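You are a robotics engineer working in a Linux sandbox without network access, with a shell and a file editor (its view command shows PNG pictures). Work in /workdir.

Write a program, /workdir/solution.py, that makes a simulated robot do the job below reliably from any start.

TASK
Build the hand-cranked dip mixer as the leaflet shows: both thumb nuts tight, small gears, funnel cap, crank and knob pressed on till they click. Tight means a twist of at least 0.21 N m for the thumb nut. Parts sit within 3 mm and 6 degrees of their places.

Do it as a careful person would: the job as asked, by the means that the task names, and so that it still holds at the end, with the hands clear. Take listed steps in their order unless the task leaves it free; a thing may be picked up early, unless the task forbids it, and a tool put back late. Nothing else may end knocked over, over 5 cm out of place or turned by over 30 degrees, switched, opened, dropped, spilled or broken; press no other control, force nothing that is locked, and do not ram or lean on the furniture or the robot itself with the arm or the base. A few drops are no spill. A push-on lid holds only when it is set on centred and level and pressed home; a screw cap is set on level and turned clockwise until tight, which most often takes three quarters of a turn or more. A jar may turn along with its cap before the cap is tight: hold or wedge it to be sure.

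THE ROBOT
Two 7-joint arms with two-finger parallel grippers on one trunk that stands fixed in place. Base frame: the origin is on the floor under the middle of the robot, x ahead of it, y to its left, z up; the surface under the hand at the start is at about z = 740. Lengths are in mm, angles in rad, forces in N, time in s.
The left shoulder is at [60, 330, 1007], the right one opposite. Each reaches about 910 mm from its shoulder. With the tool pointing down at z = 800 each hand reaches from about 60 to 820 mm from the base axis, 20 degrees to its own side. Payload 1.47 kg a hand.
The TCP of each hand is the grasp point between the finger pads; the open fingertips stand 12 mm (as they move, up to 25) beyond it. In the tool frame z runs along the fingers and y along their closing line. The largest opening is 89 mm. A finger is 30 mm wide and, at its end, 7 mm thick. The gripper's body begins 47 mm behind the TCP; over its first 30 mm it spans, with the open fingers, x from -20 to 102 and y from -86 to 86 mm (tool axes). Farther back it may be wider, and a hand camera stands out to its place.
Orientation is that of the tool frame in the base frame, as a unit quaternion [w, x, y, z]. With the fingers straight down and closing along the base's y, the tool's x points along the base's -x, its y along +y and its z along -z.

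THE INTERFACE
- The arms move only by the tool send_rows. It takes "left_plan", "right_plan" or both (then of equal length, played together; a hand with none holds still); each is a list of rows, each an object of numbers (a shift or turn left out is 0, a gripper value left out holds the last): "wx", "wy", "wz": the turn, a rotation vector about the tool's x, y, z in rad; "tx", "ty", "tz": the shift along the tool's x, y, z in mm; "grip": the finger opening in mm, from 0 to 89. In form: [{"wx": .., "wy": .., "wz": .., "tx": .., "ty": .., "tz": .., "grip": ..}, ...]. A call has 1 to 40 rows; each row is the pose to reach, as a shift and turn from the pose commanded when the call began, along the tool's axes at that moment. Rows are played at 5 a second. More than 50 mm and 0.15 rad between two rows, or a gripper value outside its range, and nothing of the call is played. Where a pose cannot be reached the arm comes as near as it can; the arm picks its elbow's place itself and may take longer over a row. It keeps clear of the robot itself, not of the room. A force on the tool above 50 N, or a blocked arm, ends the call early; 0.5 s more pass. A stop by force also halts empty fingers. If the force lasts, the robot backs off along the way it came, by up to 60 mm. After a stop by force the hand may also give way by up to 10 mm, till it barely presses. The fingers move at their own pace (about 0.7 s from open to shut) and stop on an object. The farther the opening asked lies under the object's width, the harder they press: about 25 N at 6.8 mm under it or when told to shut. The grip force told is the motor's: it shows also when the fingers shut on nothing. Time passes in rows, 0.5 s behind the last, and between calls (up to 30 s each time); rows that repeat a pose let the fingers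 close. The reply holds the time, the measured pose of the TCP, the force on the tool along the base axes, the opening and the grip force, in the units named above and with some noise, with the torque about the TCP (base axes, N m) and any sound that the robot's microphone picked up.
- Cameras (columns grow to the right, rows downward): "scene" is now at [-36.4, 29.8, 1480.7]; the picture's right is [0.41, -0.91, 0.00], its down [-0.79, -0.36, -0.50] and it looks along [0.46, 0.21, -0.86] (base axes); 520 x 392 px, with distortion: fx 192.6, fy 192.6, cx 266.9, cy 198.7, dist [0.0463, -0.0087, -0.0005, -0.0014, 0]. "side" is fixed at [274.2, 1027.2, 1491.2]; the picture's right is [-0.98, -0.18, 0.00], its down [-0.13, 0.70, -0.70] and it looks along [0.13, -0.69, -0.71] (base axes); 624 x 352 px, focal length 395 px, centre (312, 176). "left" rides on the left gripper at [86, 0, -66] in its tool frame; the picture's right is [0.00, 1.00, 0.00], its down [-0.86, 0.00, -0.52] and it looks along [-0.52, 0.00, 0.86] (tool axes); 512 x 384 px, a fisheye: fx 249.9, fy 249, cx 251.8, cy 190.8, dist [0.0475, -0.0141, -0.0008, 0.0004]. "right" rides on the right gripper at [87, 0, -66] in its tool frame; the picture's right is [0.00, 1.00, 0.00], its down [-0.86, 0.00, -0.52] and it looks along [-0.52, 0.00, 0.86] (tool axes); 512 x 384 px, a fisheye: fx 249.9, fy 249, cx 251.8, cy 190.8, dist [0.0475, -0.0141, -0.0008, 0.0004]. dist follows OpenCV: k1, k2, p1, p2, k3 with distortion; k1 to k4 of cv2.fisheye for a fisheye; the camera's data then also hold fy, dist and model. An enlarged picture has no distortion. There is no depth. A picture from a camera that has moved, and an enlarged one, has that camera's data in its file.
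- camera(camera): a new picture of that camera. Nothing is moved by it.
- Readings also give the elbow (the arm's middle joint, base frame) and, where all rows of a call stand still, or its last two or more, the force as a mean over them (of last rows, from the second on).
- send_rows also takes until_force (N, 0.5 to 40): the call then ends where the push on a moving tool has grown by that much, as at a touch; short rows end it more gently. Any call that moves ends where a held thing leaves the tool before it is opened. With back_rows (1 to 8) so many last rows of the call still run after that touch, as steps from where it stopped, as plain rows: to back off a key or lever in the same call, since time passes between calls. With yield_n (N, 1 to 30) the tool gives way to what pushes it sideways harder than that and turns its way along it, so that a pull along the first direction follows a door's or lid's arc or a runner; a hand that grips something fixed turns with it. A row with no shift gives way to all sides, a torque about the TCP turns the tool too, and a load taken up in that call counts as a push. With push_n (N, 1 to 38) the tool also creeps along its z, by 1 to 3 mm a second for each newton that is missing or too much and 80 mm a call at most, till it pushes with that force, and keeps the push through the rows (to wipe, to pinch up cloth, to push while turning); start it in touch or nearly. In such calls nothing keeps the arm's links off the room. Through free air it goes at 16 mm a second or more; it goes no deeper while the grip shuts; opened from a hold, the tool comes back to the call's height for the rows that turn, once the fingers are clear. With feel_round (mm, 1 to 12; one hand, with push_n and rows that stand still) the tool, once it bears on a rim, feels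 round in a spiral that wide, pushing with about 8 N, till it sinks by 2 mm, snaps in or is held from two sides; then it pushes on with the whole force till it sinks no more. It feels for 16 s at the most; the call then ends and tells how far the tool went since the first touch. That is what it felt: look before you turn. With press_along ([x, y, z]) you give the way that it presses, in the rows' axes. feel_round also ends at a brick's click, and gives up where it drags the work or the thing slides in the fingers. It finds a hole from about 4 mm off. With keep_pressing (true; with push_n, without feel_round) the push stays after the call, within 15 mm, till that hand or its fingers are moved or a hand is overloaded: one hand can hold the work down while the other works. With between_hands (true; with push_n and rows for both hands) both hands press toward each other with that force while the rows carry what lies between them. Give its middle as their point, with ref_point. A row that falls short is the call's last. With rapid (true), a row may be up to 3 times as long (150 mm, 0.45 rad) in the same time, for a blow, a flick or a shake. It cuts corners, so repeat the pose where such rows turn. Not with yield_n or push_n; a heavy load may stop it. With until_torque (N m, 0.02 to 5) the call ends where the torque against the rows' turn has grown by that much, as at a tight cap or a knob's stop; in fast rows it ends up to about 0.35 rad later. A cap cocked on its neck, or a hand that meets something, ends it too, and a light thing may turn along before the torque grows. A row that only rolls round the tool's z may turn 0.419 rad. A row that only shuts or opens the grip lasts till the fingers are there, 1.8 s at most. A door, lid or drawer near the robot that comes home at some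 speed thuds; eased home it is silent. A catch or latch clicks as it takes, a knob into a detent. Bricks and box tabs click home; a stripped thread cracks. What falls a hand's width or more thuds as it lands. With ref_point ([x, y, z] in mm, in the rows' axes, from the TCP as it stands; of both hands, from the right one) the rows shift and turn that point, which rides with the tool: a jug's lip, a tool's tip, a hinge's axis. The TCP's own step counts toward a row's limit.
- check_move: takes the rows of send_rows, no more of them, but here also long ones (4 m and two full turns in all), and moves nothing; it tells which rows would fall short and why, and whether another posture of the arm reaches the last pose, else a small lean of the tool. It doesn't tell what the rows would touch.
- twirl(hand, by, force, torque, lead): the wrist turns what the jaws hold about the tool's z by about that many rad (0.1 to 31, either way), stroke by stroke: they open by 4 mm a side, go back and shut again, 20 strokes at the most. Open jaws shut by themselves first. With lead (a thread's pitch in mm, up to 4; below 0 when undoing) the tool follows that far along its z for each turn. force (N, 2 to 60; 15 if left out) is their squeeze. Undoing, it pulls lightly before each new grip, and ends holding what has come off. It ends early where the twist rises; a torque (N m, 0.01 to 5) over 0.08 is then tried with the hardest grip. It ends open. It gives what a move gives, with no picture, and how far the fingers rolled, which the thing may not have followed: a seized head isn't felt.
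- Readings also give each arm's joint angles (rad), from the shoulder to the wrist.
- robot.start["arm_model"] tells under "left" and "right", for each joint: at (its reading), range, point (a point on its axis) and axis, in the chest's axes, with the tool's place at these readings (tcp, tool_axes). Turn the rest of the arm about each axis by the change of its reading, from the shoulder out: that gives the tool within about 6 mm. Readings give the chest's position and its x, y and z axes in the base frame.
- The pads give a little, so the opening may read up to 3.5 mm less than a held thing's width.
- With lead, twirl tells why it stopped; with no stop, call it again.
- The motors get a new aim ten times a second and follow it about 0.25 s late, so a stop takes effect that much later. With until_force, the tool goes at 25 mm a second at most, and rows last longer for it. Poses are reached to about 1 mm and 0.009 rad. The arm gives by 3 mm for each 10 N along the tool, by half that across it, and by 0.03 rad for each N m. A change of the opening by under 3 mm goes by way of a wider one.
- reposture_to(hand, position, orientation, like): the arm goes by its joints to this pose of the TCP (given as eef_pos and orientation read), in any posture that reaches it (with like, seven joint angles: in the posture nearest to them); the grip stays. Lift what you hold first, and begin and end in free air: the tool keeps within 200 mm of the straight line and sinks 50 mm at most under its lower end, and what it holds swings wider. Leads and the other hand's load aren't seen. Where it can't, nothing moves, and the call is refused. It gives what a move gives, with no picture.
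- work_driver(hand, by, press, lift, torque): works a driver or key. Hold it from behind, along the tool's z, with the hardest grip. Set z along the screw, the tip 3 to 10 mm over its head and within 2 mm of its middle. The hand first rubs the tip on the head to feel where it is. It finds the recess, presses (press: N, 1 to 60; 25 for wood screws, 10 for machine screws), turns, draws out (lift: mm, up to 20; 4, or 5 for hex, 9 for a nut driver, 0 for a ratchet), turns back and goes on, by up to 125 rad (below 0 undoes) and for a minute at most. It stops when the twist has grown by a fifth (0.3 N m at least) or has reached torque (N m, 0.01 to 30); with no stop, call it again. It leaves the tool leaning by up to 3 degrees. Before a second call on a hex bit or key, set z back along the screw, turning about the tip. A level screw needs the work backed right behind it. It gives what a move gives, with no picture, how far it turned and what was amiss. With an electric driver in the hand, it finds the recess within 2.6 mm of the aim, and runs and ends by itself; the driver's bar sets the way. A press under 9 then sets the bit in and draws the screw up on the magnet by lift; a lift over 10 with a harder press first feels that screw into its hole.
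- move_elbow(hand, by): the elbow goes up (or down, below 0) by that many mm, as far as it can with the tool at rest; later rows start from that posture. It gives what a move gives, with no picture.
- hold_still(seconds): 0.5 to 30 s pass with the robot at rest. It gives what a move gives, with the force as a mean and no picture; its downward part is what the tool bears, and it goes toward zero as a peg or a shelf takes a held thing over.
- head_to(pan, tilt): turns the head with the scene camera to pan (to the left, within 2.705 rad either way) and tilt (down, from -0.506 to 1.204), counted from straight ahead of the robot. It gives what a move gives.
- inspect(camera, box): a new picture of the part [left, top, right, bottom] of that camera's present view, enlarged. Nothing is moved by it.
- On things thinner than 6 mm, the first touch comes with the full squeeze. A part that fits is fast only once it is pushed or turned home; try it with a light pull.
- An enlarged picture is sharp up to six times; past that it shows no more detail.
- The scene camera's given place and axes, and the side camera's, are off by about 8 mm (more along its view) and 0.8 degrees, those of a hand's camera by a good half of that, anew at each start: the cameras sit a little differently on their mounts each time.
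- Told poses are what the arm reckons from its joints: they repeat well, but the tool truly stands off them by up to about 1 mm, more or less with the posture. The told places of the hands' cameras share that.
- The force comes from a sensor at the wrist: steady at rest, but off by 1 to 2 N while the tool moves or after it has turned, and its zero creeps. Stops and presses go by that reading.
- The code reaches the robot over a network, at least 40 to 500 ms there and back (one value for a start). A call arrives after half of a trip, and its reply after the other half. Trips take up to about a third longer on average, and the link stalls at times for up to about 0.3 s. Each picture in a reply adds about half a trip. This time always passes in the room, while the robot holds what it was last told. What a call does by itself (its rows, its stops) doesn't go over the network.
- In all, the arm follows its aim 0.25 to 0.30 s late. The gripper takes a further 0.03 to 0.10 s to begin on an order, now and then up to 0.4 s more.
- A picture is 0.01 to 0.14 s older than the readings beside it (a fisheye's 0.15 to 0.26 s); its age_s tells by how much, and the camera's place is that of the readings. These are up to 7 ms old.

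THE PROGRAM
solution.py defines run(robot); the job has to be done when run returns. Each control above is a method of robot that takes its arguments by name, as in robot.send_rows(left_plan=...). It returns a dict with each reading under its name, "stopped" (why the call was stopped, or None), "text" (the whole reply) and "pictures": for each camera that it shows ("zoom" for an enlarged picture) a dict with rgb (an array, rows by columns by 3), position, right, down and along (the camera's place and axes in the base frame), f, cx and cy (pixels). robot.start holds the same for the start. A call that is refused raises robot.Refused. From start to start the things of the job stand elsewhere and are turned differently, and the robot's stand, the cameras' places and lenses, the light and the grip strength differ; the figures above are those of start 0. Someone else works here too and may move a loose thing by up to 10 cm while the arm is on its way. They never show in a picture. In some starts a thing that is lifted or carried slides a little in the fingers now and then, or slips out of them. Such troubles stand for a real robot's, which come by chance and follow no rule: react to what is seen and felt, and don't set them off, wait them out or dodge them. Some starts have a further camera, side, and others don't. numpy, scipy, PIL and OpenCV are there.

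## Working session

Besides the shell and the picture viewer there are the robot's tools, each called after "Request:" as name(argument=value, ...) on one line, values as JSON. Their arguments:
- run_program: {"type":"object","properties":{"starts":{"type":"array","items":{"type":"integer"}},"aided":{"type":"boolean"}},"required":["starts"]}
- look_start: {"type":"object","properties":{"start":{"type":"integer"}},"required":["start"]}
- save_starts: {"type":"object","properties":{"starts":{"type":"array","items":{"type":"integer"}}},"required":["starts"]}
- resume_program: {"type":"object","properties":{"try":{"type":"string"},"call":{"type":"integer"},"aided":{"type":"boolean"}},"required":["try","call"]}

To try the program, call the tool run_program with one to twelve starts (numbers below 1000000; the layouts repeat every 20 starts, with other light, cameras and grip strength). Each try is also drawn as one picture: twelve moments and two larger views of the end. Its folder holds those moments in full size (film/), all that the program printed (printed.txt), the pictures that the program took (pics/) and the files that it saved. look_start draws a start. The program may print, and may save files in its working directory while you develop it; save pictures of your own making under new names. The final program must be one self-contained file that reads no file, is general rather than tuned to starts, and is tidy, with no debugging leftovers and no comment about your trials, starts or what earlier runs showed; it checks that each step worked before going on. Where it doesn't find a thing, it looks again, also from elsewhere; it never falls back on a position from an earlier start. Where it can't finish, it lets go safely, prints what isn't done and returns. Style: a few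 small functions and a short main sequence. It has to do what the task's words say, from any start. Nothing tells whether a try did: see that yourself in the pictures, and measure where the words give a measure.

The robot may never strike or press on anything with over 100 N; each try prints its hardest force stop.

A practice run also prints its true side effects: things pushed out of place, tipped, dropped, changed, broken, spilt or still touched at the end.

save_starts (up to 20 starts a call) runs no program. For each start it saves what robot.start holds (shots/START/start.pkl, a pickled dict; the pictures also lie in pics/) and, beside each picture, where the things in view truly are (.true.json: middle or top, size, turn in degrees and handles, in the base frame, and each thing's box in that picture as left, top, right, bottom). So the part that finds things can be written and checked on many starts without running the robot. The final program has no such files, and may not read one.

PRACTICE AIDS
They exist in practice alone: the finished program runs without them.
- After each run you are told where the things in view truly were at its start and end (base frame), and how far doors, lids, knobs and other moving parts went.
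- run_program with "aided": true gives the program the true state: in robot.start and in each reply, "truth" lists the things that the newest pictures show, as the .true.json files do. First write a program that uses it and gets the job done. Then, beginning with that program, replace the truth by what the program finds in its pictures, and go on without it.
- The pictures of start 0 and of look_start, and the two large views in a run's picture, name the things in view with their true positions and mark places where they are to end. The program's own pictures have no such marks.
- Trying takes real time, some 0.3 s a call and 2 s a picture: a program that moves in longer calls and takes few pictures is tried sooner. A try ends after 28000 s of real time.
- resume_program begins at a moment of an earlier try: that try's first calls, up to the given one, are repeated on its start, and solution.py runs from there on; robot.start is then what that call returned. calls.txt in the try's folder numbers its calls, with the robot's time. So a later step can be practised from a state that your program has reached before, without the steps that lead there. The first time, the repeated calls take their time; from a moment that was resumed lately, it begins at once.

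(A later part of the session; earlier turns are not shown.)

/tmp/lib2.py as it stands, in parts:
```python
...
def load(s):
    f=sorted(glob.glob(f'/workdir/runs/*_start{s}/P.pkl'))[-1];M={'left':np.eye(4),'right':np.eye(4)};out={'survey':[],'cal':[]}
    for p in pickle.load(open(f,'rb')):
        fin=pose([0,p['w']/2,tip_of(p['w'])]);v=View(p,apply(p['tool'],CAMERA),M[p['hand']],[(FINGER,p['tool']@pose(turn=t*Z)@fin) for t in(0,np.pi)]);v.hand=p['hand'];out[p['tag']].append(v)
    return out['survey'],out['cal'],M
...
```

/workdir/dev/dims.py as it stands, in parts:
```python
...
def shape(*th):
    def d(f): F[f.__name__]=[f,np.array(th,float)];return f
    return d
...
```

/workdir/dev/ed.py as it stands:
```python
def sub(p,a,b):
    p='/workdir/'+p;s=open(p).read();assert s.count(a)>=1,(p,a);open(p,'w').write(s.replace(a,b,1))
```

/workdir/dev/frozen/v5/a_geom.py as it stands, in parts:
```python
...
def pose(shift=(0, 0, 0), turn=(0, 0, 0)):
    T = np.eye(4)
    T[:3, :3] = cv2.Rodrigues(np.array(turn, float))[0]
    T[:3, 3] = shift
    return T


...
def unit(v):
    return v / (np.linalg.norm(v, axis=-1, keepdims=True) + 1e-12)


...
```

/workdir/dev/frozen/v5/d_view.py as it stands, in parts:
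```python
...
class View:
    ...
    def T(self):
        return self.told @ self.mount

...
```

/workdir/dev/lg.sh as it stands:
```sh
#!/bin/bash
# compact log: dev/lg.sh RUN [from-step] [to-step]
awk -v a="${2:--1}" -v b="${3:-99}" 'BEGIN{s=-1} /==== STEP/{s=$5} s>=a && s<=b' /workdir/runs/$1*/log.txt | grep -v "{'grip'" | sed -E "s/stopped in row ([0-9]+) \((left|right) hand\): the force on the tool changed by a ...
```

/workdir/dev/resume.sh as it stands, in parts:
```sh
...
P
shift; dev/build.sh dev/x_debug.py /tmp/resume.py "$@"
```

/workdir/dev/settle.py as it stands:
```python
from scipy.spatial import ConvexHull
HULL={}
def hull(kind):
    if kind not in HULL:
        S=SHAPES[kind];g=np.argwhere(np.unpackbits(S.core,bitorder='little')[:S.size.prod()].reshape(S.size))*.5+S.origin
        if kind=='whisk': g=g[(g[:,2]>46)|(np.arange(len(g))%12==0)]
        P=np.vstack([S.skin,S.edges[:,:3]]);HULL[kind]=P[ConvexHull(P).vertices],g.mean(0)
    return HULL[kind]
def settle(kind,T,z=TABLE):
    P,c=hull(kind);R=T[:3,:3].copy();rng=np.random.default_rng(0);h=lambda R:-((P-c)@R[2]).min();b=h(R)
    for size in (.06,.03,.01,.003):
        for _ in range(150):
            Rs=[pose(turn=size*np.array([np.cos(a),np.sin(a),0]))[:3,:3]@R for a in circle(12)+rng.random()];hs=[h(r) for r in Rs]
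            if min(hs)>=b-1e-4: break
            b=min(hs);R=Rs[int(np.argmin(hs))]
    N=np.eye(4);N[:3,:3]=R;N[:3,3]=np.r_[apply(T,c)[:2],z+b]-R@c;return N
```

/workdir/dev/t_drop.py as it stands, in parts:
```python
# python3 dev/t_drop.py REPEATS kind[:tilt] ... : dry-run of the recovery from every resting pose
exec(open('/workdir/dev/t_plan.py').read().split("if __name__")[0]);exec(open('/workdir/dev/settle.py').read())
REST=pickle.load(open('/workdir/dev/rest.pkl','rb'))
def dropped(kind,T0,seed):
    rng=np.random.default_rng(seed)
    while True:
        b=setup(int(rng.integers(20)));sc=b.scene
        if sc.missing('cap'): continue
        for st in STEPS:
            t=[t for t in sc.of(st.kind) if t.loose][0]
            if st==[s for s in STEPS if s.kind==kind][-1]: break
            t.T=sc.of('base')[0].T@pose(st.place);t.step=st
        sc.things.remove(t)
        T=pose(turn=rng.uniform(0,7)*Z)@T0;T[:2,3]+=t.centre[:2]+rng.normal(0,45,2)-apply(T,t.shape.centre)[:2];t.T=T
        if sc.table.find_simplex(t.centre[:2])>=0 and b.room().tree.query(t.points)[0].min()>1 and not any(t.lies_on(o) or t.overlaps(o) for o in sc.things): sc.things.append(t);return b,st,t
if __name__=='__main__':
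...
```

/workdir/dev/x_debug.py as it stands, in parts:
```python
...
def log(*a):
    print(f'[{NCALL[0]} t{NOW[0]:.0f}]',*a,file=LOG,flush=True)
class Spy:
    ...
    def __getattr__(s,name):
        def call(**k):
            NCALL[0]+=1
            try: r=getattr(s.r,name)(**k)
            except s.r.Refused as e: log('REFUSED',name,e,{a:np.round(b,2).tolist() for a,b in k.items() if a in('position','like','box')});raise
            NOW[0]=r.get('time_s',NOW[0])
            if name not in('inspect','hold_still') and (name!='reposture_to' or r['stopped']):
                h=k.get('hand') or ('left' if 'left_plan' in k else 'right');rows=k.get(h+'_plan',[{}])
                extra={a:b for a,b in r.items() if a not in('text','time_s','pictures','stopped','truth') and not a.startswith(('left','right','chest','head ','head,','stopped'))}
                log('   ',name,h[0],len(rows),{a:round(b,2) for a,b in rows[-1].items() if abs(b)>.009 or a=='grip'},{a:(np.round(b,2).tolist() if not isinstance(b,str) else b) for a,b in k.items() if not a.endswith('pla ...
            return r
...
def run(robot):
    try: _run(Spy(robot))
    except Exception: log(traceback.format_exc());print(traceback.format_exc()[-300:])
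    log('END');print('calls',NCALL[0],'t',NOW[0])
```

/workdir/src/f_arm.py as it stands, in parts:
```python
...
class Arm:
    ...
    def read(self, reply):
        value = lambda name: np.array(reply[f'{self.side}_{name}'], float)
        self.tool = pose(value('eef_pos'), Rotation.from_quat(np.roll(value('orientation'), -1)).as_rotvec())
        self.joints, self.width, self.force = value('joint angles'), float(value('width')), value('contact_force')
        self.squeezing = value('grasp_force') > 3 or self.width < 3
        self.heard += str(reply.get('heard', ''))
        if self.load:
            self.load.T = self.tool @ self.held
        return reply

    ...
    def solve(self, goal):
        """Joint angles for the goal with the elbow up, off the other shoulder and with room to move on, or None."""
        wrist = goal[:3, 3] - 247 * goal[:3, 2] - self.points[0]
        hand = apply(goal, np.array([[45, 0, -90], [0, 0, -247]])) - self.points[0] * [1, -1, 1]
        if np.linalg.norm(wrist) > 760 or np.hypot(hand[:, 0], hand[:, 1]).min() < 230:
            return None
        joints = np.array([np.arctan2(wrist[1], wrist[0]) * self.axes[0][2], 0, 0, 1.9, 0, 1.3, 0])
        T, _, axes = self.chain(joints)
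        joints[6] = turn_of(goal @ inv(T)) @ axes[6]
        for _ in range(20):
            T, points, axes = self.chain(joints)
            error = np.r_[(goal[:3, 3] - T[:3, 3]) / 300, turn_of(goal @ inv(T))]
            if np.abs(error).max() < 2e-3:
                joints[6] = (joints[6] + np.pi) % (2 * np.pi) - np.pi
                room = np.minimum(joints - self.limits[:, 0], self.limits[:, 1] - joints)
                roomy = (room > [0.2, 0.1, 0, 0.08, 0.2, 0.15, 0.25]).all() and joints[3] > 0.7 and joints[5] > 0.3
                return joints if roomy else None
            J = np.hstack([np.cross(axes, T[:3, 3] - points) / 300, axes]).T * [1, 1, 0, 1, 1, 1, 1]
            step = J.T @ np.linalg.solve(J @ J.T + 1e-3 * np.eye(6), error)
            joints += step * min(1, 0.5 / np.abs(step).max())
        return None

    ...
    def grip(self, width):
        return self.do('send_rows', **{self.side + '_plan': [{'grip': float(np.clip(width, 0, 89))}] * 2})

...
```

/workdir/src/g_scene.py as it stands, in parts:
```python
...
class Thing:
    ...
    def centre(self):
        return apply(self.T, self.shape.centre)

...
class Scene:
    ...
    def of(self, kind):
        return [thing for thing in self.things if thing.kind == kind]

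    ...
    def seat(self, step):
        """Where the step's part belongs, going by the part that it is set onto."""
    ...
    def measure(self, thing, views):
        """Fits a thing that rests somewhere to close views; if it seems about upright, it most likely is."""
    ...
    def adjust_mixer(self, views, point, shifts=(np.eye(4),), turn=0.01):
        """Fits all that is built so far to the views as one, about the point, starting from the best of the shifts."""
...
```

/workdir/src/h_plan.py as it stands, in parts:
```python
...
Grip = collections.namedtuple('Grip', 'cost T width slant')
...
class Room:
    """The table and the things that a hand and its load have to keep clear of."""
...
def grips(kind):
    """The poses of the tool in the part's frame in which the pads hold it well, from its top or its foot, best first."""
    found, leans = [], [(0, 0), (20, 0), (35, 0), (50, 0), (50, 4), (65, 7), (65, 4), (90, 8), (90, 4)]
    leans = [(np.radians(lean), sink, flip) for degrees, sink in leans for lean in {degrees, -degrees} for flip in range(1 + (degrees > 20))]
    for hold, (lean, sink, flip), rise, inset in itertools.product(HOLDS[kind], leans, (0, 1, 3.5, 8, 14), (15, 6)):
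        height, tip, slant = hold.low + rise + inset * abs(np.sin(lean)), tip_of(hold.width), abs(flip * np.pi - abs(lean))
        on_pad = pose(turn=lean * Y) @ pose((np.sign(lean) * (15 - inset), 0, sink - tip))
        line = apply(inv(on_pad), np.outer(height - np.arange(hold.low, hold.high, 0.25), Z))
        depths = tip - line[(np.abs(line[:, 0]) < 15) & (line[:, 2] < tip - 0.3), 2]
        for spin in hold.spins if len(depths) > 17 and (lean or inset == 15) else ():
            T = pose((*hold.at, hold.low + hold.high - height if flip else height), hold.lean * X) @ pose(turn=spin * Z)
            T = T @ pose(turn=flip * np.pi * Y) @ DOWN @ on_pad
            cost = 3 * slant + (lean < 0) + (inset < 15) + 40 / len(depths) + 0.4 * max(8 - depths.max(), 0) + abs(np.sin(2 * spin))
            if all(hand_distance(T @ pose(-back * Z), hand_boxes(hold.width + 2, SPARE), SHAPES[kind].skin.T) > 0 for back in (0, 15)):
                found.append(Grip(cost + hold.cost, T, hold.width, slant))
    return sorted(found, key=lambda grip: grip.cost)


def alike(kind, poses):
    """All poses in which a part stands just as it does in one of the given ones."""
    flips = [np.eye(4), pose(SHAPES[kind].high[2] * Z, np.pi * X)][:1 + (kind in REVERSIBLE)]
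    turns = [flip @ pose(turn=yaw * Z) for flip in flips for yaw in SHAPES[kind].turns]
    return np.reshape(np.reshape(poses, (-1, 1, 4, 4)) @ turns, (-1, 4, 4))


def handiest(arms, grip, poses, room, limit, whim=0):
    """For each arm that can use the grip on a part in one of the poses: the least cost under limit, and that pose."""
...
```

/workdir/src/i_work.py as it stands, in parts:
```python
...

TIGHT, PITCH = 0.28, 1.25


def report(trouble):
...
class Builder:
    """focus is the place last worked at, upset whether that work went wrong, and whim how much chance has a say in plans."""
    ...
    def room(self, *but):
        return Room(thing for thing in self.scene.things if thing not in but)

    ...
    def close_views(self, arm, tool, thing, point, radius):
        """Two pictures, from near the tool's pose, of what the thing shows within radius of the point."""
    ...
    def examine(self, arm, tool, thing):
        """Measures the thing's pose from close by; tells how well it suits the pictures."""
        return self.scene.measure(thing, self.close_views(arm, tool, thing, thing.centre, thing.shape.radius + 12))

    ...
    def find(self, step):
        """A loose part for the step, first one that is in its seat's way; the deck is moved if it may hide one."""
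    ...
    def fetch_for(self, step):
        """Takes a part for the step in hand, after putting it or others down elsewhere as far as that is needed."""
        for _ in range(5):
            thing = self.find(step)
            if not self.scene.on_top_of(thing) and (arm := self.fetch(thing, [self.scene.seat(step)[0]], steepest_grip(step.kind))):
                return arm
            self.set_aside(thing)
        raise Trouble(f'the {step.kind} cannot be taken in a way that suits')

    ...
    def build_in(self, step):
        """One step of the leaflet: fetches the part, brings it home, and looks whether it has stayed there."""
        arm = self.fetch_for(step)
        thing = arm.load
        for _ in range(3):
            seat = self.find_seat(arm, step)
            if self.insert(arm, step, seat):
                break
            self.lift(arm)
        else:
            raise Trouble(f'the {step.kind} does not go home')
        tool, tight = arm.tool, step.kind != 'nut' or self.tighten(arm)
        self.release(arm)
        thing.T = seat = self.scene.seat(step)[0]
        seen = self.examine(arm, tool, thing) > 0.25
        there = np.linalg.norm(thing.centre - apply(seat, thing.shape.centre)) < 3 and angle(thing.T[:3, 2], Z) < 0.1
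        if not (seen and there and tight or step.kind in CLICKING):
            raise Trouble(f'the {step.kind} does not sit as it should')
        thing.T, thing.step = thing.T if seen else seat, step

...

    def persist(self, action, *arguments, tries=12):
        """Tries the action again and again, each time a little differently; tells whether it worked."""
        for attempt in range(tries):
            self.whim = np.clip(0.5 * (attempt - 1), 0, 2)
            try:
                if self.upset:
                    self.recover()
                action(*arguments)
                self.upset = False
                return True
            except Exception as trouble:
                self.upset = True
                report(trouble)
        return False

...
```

```bash
cd /workdir; export OMP_NUM_THREADS=1 OPENBLAS_NUM_THREADS=1; python3 - <<'E'
exec(open('/workdir/dev/ed.py').read())
sub('src/h_plan.py',"leans, (0, 1, 3.5, 8, 14), (15, 6)):","leans, (0, 1, 3.5, 8, 14, -5, -10), (15, 6)):")
sub('src/h_plan.py',"if len(depths) > 17 and (lean or inset == 15) else ():","if len(depths) > 17 and (lean or inset == 15) and (rise >= 0 or abs(lean) > 0.8) else ():")
sub('src/h_plan.py',"found.append(Grip(cost + hold.cost,","found.append(Grip(cost + hold.cost + (rise < 0),")
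sub('dev/t_drop.py',"[0].min()>1 and","[0].min()>8 and")
E
(timeout 560 python3 dev/t_drop.py 5 small_gear funnel whisk knob cap > /tmp/d1.log 2>&1 & (timeout 60 python3 dev/t_plan.py 6;timeout 500 python3 dev/t_drop.py 5 crank:90:162 sleeve:90 nut washer) > /tmp/d2.log 2>&1; wait); cat /tmp/d1.log /tmp/d2.log | cut -c1-420
```

```text
small_gear (90,)  L65:12 [0]  L0:4 3s |  R50:19 [0]  L0:4 8s |  L65:25 [0]  L0:4 7s |  L90:11 [0]  L0:4 6s |  L90:15 [0]  L0:4 5s
small_gear (120,)  L90:15 [118]  L65:20 [0]  L0:4 24s | >L115:16 [118]  L115:15 [120]  L65:19 [0]  L0:4 102s |  L90:20 [0]  L0:4 12s |  L115:18 [120]  L65:19 [0]  L0:4 48s | FAIL[330, 116]  5s
small_gear (180,)  L130:18 [118]  L115:15 [120]  R90:22 [0]  L0:4 93s |  L115:16 [118]  R65:20 [0]  L0:4 38s |  R115:16 [118]  L90:20 [0]  L0:4 40s |  L130:19 [118]  L90:25 [0]  L0:4 42s |  L115:17 [120]  L65:19 [0]  L0:4 34s
funnel (72,)  R65:9 1s |  R90:11 [74]  L65:8 12s |  R65:15 1s |  L20:10 1s |  R65:9 1s
funnel (180,)  R115:24 [74]  L65:8 12s | FAIL[500, -346]  11s | FAIL[612, -151]  11s | FAIL[664, -156]  8s |  R115:16 [74]  L50:15 15s
6 23s ring R0:4 bowl R0:3 deck L0:2 whisk R0:2 whisk R0:2 small_ R0:4 small_ R0:4 washer R0:7 drive_ R0:2 sleeve L0:2 sleeve R0:3 cover L0:3 nut L0:4 nut L0:4 funnel R0:2 cap L0:4 crank None crank R90:12 [[390, 90, 762]] crank L20:9 knob R0:2
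crank (90, -90)  L90:10 [90]  L90:12 [13]  L20:8 19s | FAIL[254, -220]  7s | FAIL[557, 98]  8s | FAIL[531, 131]  6s |  L90:12 [13]  L0:3 5s
crank (90, 90) FAIL[569, 136]  6s |  L90:12 [90]  L90:11 [13]  L0:4 24s | FAIL[557, 98]  7s | FAIL[531, 131]  6s |  L90:11 [13]  L0:4 5s
crank (162, -30) FAIL[553, 65]  6s | FAIL[376, 80]  8s | FAIL[363, 303]  8s | FAIL[616, 112]  6s | FAIL[291, 235]  7s
crank (162, 30) FAIL[553, 65]  6s | FAIL[376, 80]  7s | FAIL[363, 303]  6s | FAIL[616, 112]  6s | FAIL[291, 235]  7s
sleeve (90,)  L50:16 2s |  L90:10 [0]  L0:2 11s |  L50:16 3s |  L50:16 2s | FAIL[499, 123]  8s
nut (90,)  L50:13 [0]  L0:3 4s | FAIL[643, -101]  7s |  L65:11 [0]  L0:3 8s |  L130:18 [89]  L90:10 [0]  L0:3 33s |  L65:12 [0]  L0:3 13s
nut (180,) FAIL[176, 186]  13s | FAIL[436, -255]  8s |  R115:22 [90]  R65:18 [0]  L0:3 29s | FAIL[208, -186]  13s | FAIL[204, -234]  10s
washer (90,)  R90:13 [0]  L0:8 7s |  L50:18 [0]  L0:8 4s | FAIL[479, -53]  6s | FAIL[536, -58]  6s |  L90:17 [180]  L0:8 6s
washer (180,) FAIL[599, 17]  5s | FAIL[575, 60]  7s |  L0:8 0s | FAIL[569, 32]  7s | FAIL[624, -54]  5s
```

```bash
cd /workdir; export OMP_NUM_THREADS=1 OPENBLAS_NUM_THREADS=1; sed -i 's/\[0\].min()>8 and/[0].min()>GAP and/; s/^REST=pickle/GAP=2;REST=pickle/' dev/t_drop.py; cat > dev/t_take.py <<'E'
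exec(open('/workdir/dev/t_drop.py').read().split("if __name__=='__main__':\n  for a")[0])
def can(b,t,room):
    takes=alike(t.kind,[t.T])
    return any(handiest(b.arms,g,takes,room,28-g.cost) for g in grips(t.kind) if g.slant<2 or t.T[2,2]<.5)
for a in sys.argv[1:]:
    kind,tl=a.split(':');key,n,T0=[r for r in REST[kind] if r[0][0]==int(tl)][0];C=collections.Counter();why=[]
    for seed in range(20):
        b,st,t=dropped(kind,T0,seed);SPARE=6
        if can(b,t,b.room(t)): C['ok']+=1;continue
        SPARE=3
        if can(b,t,b.room(t)): C['tight']+=1;continue
        if can(b,t,Room(o for o in b.scene.things if not o.loose)): C['loose']+=1;continue
        C['no']+=1;tr=cKDTree(t.points);d,k=min((tr.query(o.points)[0].min(),o.kind) for o in b.scene.things if not o.loose);why.append(f'{k}{d:.0f}' if can(b,t,Room([])) else f'ik{t.centre[:2].round()}')
    print(a,dict(C),why,flush=True)
E
(timeout 400 python3 dev/t_take.py washer:0 nut:0 cap:0 small_gear:0 knob:0 crank:12 drive_gear:0 ring:0 > /tmp/d1.log 2>&1 & timeout 400 python3 dev/t_take.py sleeve:90 whisk:84 funnel:72 knob:90 bowl:78 drive_gear:120 small_gear:120 nut:90 > /tmp/d2.log 2>&1; wait); cat /tmp/d1.log /tmp/d2.log | cut -c1-420
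```

```text
washer:0 {'ok': 7, 'no': 13} ['rack5', 'rack9', 'rack13', 'rack14', 'base11', 'board7', 'board6', 'board4', 'board6', 'rack4', 'board6', 'base8', 'board8']
nut:0 {'ok': 19, 'no': 1} ['leaflet40']
cap:0 {'ok': 20} []
small_gear:0 {'ok': 20} []
knob:0 {'ok': 20} []
crank:12 {'ok': 18, 'no': 2} ['board15', 'base6']
drive_gear:0 {'ok': 20} []
ring:0 {'ok': 20} []
sleeve:90 {'ok': 20} []
whisk:84 {'ok': 18, 'no': 2} ['leaflet11', 'base8']
funnel:72 {'tight': 1, 'ok': 18, 'no': 1} ['rack11']
knob:90 {'ok': 19, 'no': 1} ['tray5']
bowl:78 {'ok': 20} []
drive_gear:120 {'ok': 20} []
small_gear:120 {'ok': 20} []
nut:90 {'ok': 19, 'no': 1} ['rack8']
```

```bash
cd /workdir; export OMP_NUM_THREADS=1 OPENBLAS_NUM_THREADS=1; python3 - <<'E'
exec(open('/workdir/dev/ed.py').read())
sub('src/h_plan.py',"if len(depths) > 17 and (lean","if len(depths) > 11 and (lean")
sub('src/h_plan.py',"cost + hold.cost + (rise < 0),","cost + hold.cost + (rise < 0) + 4 * (len(depths) < 18),")
sub('src/i_work.py',"TIGHT, PITCH = 0.28, 1.25\n","TIGHT, PITCH = 0.28, 1.25\nPATIENCE = 4000\n")
sub('src/i_work.py',"""        for _ in range(5):
            thing = self.find(step)""","""        for _ in range(5 if self.in_time() else 1):
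            thing = self.find(step)""")
sub('src/i_work.py',"""    def persist(self, action, *arguments, tries=12):
        \"\"\"Tries the action again and again, each time a little differently; tells whether it worked.\"\"\"
        for attempt in range(tries):
""","""    def in_time(self):
        return max(arm.time for arm in self.arms) < PATIENCE

    def persist(self, action, *arguments, tries=10):
        \"\"\"Tries the action again and again, each time a little differently; tells whether it worked.\"\"\"
        for attempt in range(tries):
            if attempt > 1 and not self.in_time():
                break
""")
sub('src/f_arm.py',"        self.squeezing = value('grasp_force') > 3 or self.width < 3\n","        self.time, self.squeezing = reply['time_s'], value('grasp_force') > 3 or self.width < 3\n")
E
(timeout 560 python3 dev/t_plan.py 0 1 2 3 4 5 6 7 8 9 10 > /tmp/d1.log 2>&1 & (timeout 100 python3 dev/t_take.py washer:0; timeout 460 python3 dev/t_plan.py 11 12 13 14 15 16 17 18 19) > /tmp/d2.log 2>&1; wait); cat /tmp/d1.log /tmp/d2.log | sed -E 's/ [a-z_]+ [LR]0:[1-4]\b//g' | cut -c1-420
```

```text
0 26s whisk L90:17 [[550, 170, 753]] whisk L65:10 washer L0:7 cap L20:8 crank L0:5 knob L20:7
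1 13s washer L0:7 cap L20:8
2 28s washer L0:7 funnel L20:5 knob L20:4
3 25s [[360, 470, 776]] small_ L0:5 washer L0:7 sleeve R65:12 nut R0:6
4 21s small_ L20:8 washer L0:7 drive_ R20:4 sleeve L0:5 cap L20:9 crank L20:5
5 20s washer L0:9
6 20s washer R0:7 crank None crank R90:12 [[390, 100, 762]] crank R20:9
7 35s deck L20:4 [[290, 460, 776]] washer L0:7 sleeve R20:5 nut None nut>R20:6 [[320, 260, 748]] crank None crank>R20:5 [[330, 260, 758]]
8 35s [[310, 490, 776]] washer L0:7 sleeve R20:5 nut None nut>R0:3 [[300, 150, 748]] cap L20:8 knob R20:4
9 22s small_ R20:7 washer L0:7 nut None nut>L20:10 [[590, 460, 748]]
10 23s [[350, 320, 776]] washer R0:7 nut None nut>R20:7 [[470, 200, 748]]
washer:0 {'ok': 11, 'no': 8, 'tight': 1} ['rack9', 'rack13', 'rack14', 'base11', 'board7', 'board6', 'rack4', 'base8']
11 30s crank>L0:3 [[610, 230, 758]] [[380, 520, 776]] washer L0:7 cap L20:11 crank L0:7
12 22s crank>R0:4 [[600, 90, 758]] washer L0:7 cap L20:8
13 16s washer L0:7
14 27s [[370, 550, 776]] whisk R20:5 small_ R20:7 washer L0:7 crank>L0:5 [[330, 370, 758]]
15 29s washer L0:7 sleeve L35:8 nut None nut>R20:6 [[330, 330, 748]] crank R20:6
16 23s deck L20:4 washer L0:7 drive_ R20:4 nut None nut>R35:8 [[480, 310, 748]] knob R20:4
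17 28s washer L0:7 drive_ R20:4 crank R20:7
18 17s [[450, 320, 776]] whisk L65:12 washer L0:7 funnel L20:5 cap R20:13 crank L20:5 knob R20:4
19 17s washer L0:7 sleeve R20:5 cap L20:8
```

```bash
cd /workdir; grep -h REFUSED runs/019*/log.txt | sed -E 's/.*moved//' | sort | uniq -c | cut -c1-160 | head -20; sed -n 300,303p runs/019_start84/calls.txt | cut -c1-300; python3 - <<'E'
import pickle,numpy as np
s=pickle.load(open('/workdir/shots/0/start.pkl','rb'));print(np.round(s['arm_model']['left']['range'],2).tolist())
E
W=190 dev/lg.sh 019_start89 3 4 | grep -v "fit#" | sed -n 1,32p
```

```text
      1  {'position': [111.87, 229.56, 899.99], 'like': [2.35, -0.53, 0.0, 2.94, -0.43, 1.72, 2.48]}
      1  {'position': [135.57, 20.51, 936.93], 'like': [2.01, -0.14, 0.0, 2.58, -0.97, 1.51, -2.19]}
      1  {'position': [136.77, -167.75, 939.79], 'like': [2.32, -0.59, 0.0, 2.92, -0.71, 1.77, -2.39]}
      1  {'position': [296.04, 220.17, 915.25], 'like': [0.24, -0.94, 0.0, 2.97, 0.34, 0.94, -1.14]}
      1  {'position': [30.06, -407.5, 930.84], 'like': [-2.04, -0.72, 0.0, 2.78, 0.03, 1.78, -1.33]}
300 417.1 s send_rows
301 418.7 s send_rows
302 420.1 s reposture_to
303 421.2 s hold_still
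[[-3.05, 3.05], [-2.02, 2.06], [-3.05, 3.05], [-0.05, 3.16], [-3.05, 3.05], [-1.66, 3.11], [-3.05, 3.05]]
[271] ==== STEP 3 whisk
[271] choose whisk 1.5s right cost 1.9 tilt 0 w 11.8 G [-0. 0. 102.41]
[280] choose whisk 1.1s right cost 1.9 tilt 0 w 11.8 G [-0. 0. 102.41]
[285] r 4 {tx: 0.37, ty: 0.78, tz: 18.93} {uf: 5} -> [188.1 -133.3 848.5] F [0. -0.2 0.2] M [0.02 -0.01 0.01] w 23.8 
[286] r 4 {tx: -0.09, ty: 0.21, tz: 6.24} {uf: 4} -> [189.2 -133.8 842.6] F [-0.2 -0.2 -0.3] M [0.03 -0.02 -0.01] w 23.8 
[288] r 4 {tx: 0.12, ty: 0.11, tz: -20.0} {uf: 20} -> [189. -133.9 862.] F [-0.2 0. -0.3] M [0. -0.03 0.] w 11.9 
[307] r 1 {tx: -0.59, ty: -0.42, wx: -0.02} -> [391.9 191.5 953.2] F [-0.2 0.2 -0.3] M [-0.03 -0.02 0.] w 11.9 
[308] r 1 {tx: -0.34, ty: -0.23} -> [391.9 191.6 952.9] F [-0.2 0. -0.1] M [0.01 -0.04 0.] w 11.9 
[309] r 40 {tx: -1.16, ty: -2.12, tz: 97.78} {uf: 5} -> [391.7 192. 874.4] F [0.2 0.2 0.3] M [0.02 0. -0.01] w 11.9 STOP35
[309] INSERT whisk True h 2.3 
[311] r 4 {tz: -25.0} -> [390.7 191.5 899.4] F [0.3 0.1 -0.3] M [-0.02 0.04 0.] w 23.8 
[317] DONE 3 whisk off [0.95 -0.66 0.71] tilt 0.0 yaw -0.1
[317] ==== STEP 4 whisk
[317] choose whisk 0.7s left cost 2.3 tilt 0 w 11.8 G [-0. 0. 102.41]
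[326] choose whisk 0.7s left cost 2.3 tilt 0 w 11.8 G [-0. 0. 102.41]
[331] l 4 {tx: -0.26, ty: 0.62, tz: 18.81} {uf: 5} -> [234.6 179.2 848.3] F [0.1 -0.1 -0.1] M [0.01 0.01 0.] w 24.4 
[332] l 3 {tx: 0.09, ty: -0.48, tz: 5.91} {uf: 4} -> [234.6 179.1 842.7] F [-0.1 0.1 -0.1] M [-0.02 -0.01 0.] w 24.4 
[334] l 4 {tx: 0.07, ty: 0.06, tz: -20.0} {uf: 20} -> [235. 179.4 862.8] F [-0.2 0.1 -0.8] M [-0.02 -0.02 -0.01] w 11.9 
[348] l 1 {tx: -0.33, ty: -0.01, tz: -0.01} -> [389.4 155. 952.4] F [-0.1 -0.1 -0.5] M [0.01 -0.01 -0.01] w 11.9 
[349] l 1 {tx: -0.22, ty: 0.18} -> [389.9 154. 952.5] F [0. 0. -0.6] M [0. 0. 0.] w 11.9 
[350] l 40 {tx: -1.88, ty: -0.99, tz: 97.14} {uf: 5} -> [390.2 154.9 879.6] F [-0.5 0.6 -0.2] M [0.03 -0.01 -0.01] w 11.9 STOP32
[351] l 2 {} {push_n: 8, press_along: [-0.02, -0.01, 1.0], feel_round: 3} -> [386. 154.5 874.5] F [1.1 0. 1.] M [0.03 -0.04 0.] w 11.9 {the left tool went since the first touch: [-4.0, -0.2,
[352] l 3 {tx: -0.09, ty: -0.2, tz: 5.18} {uf: 5} -> [386.1 154.5 874.4] F [0.5 0. 0.7] M [0. -0.01 -0.01] w 11.9 STOP3
[352] INSERT whisk True h 2.1 
[354] l 4 {tz: -25.0} -> [385. 154.6 899.4] F [-0.2 -0.1 -0.2] M [0.01 -0.03 0.] w 23.8 
[360] TROUBLE the whisk does not sit as it should
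[360] CALL recover
[360] CALL scan [389.95 156.71 816.74]
[376] MIXER 5 m 0.70 [-2.21 -1. 0.02] 0.1
[376] update 5 2s missing [] new []
[376] ==== STEP 4 whisk
[376] choose whisk 0.5s right cost 2.8 tilt 0 w 11.8 G [-0. 0. 104.91]
```

```bash
cd /workdir; export OMP_NUM_THREADS=1 OPENBLAS_NUM_THREADS=1; python3 - <<'E'
exec(open('/workdir/dev/ed.py').read())
sub('src/f_arm.py',"[0.2, 0.1, 0, 0.08, 0.2, 0.15, 0.25]","[0.2, 0.1, 0, 0.24, 0.2, 0.15, 0.25]")
sub('src/i_work.py',"""        thing.T = seat = self.scene.seat(step)[0]
        seen = self.examine(arm, tool, thing) > 0.25
""","""        thing.T = seat
        views = self.close_views(arm, tool, thing, thing.centre, max(thing.shape.radius + 12, 35))
        self.scene.adjust_mixer(views, thing.centre)
        thing.T = seat = self.scene.seat(step)[0]
        seen = self.scene.measure(thing, views) > 0.25
""")
sub('dev/x_debug.py',"            NCALL[0]+=1\n","            NCALL[0]+=1\n            if NCALL[0]>2300: raise KeyboardInterrupt\n")
sub('dev/x_debug.py',"    except Exception: log(traceback","    except BaseException: log(traceback")
E
cat > dev/x_drop.py <<'E'


# ======== development only: let go of some parts in mid-air, to practise the recovery
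_fetch_for=Builder.fetch_for;DROPPED=set();RNG=[]
def fetch_for(self,step):
    arm=_fetch_for(self,step)
    if not RNG: RNG.append(np.random.default_rng(int(abs(self.arms[0].rest_tool[0,3]*1000+self.arms[0].mount[0,3]*1e6))))
    if step not in DROPPED:
        DROPPED.add(step)
        if RNG[0].random()<.22:
            way=unit((self.scene.of('base')[0].centre-arm.load.centre)*[1,1,0])*20+RNG[0].uniform(70,130)*Z
            if arm.solve(pose(way)@arm.tool) is None: return arm
            log('DROPTEST',step.kind,arm.load.centre);d=arm.tool[:3,:3].T@way
            rows=[dict(tx=d[0]*f,ty=d[1]*f,tz=d[2]*f,**({'grip':float(min(89,arm.width+5))} if f>.7 else {})) for f in np.linspace(.2,1,6).tolist()]
            arm.read(arm.robot.send_rows(**{arm.side+'_plan':rows}));arm.grip(0)
    return arm
Builder.fetch_for=fetch_for
E
(timeout 300 python3 dev/t_plan.py 0 4 7 9 > /tmp/d1.log 2>&1 & timeout 300 python3 dev/t_plan.py 10 16 11 5 > /tmp/d2.log 2>&1; wait); cat /tmp/d1.log /tmp/d2.log | sed -E 's/ [a-z_]+ [LR]0:[1-4]\b//g' | cut -c1-420; dev/build.sh dev/x_debug.py dev/x_drop.py
```

```text
0 32s whisk L90:17 [[550, 170, 753]] cap>L20:8 [[640, 430, 746]] nut>R0:3 [[560, -100, 748]] whisk L65:10 washer L0:7 crank L0:5 knob L20:7
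4 27s small_ L20:8 washer L0:7 drive_ R20:6 sleeve L0:5 cap L20:11 crank L20:5
7 49s deck R50:9 [[290, 460, 776]] small_ R20:7 washer L0:7 sleeve L20:8 nut None nut>R35:9 [[230, 50, 748]] crank None crank>R20:5 [[430, 300, 758]]
9 25s small_ R20:7 washer L0:7 nut None nut>L20:9 [[600, 470, 748]]
10 33s [[360, 310, 776]] washer R0:7 nut None nut>R35:13 [[220, -40, 748]]
16 32s deck L20:7 washer L0:7 drive_ R20:4 nut None nut>L20:9 [[360, 300, 748]] knob L20:7
11 27s crank>L0:3 [[610, 230, 758]] [[390, 490, 776]] washer L0:7 cap L20:11
5 22s washer L0:9
1575 solution.py
```

```bash
cd /workdir; sed -i 's/\[0.2, 0.1, 0, 0.24, 0.2, 0.15, 0.25\]/[0.2, 0.1, 0, 0.1, 0.2, 0.15, 0.25]/' src/f_arm.py; dev/build.sh dev/x_debug.py dev/x_drop.py; mkdir -p dev/frozen/v6; cp src/*.py dev/frozen/v6/
```

```text
1575 solution.py
```

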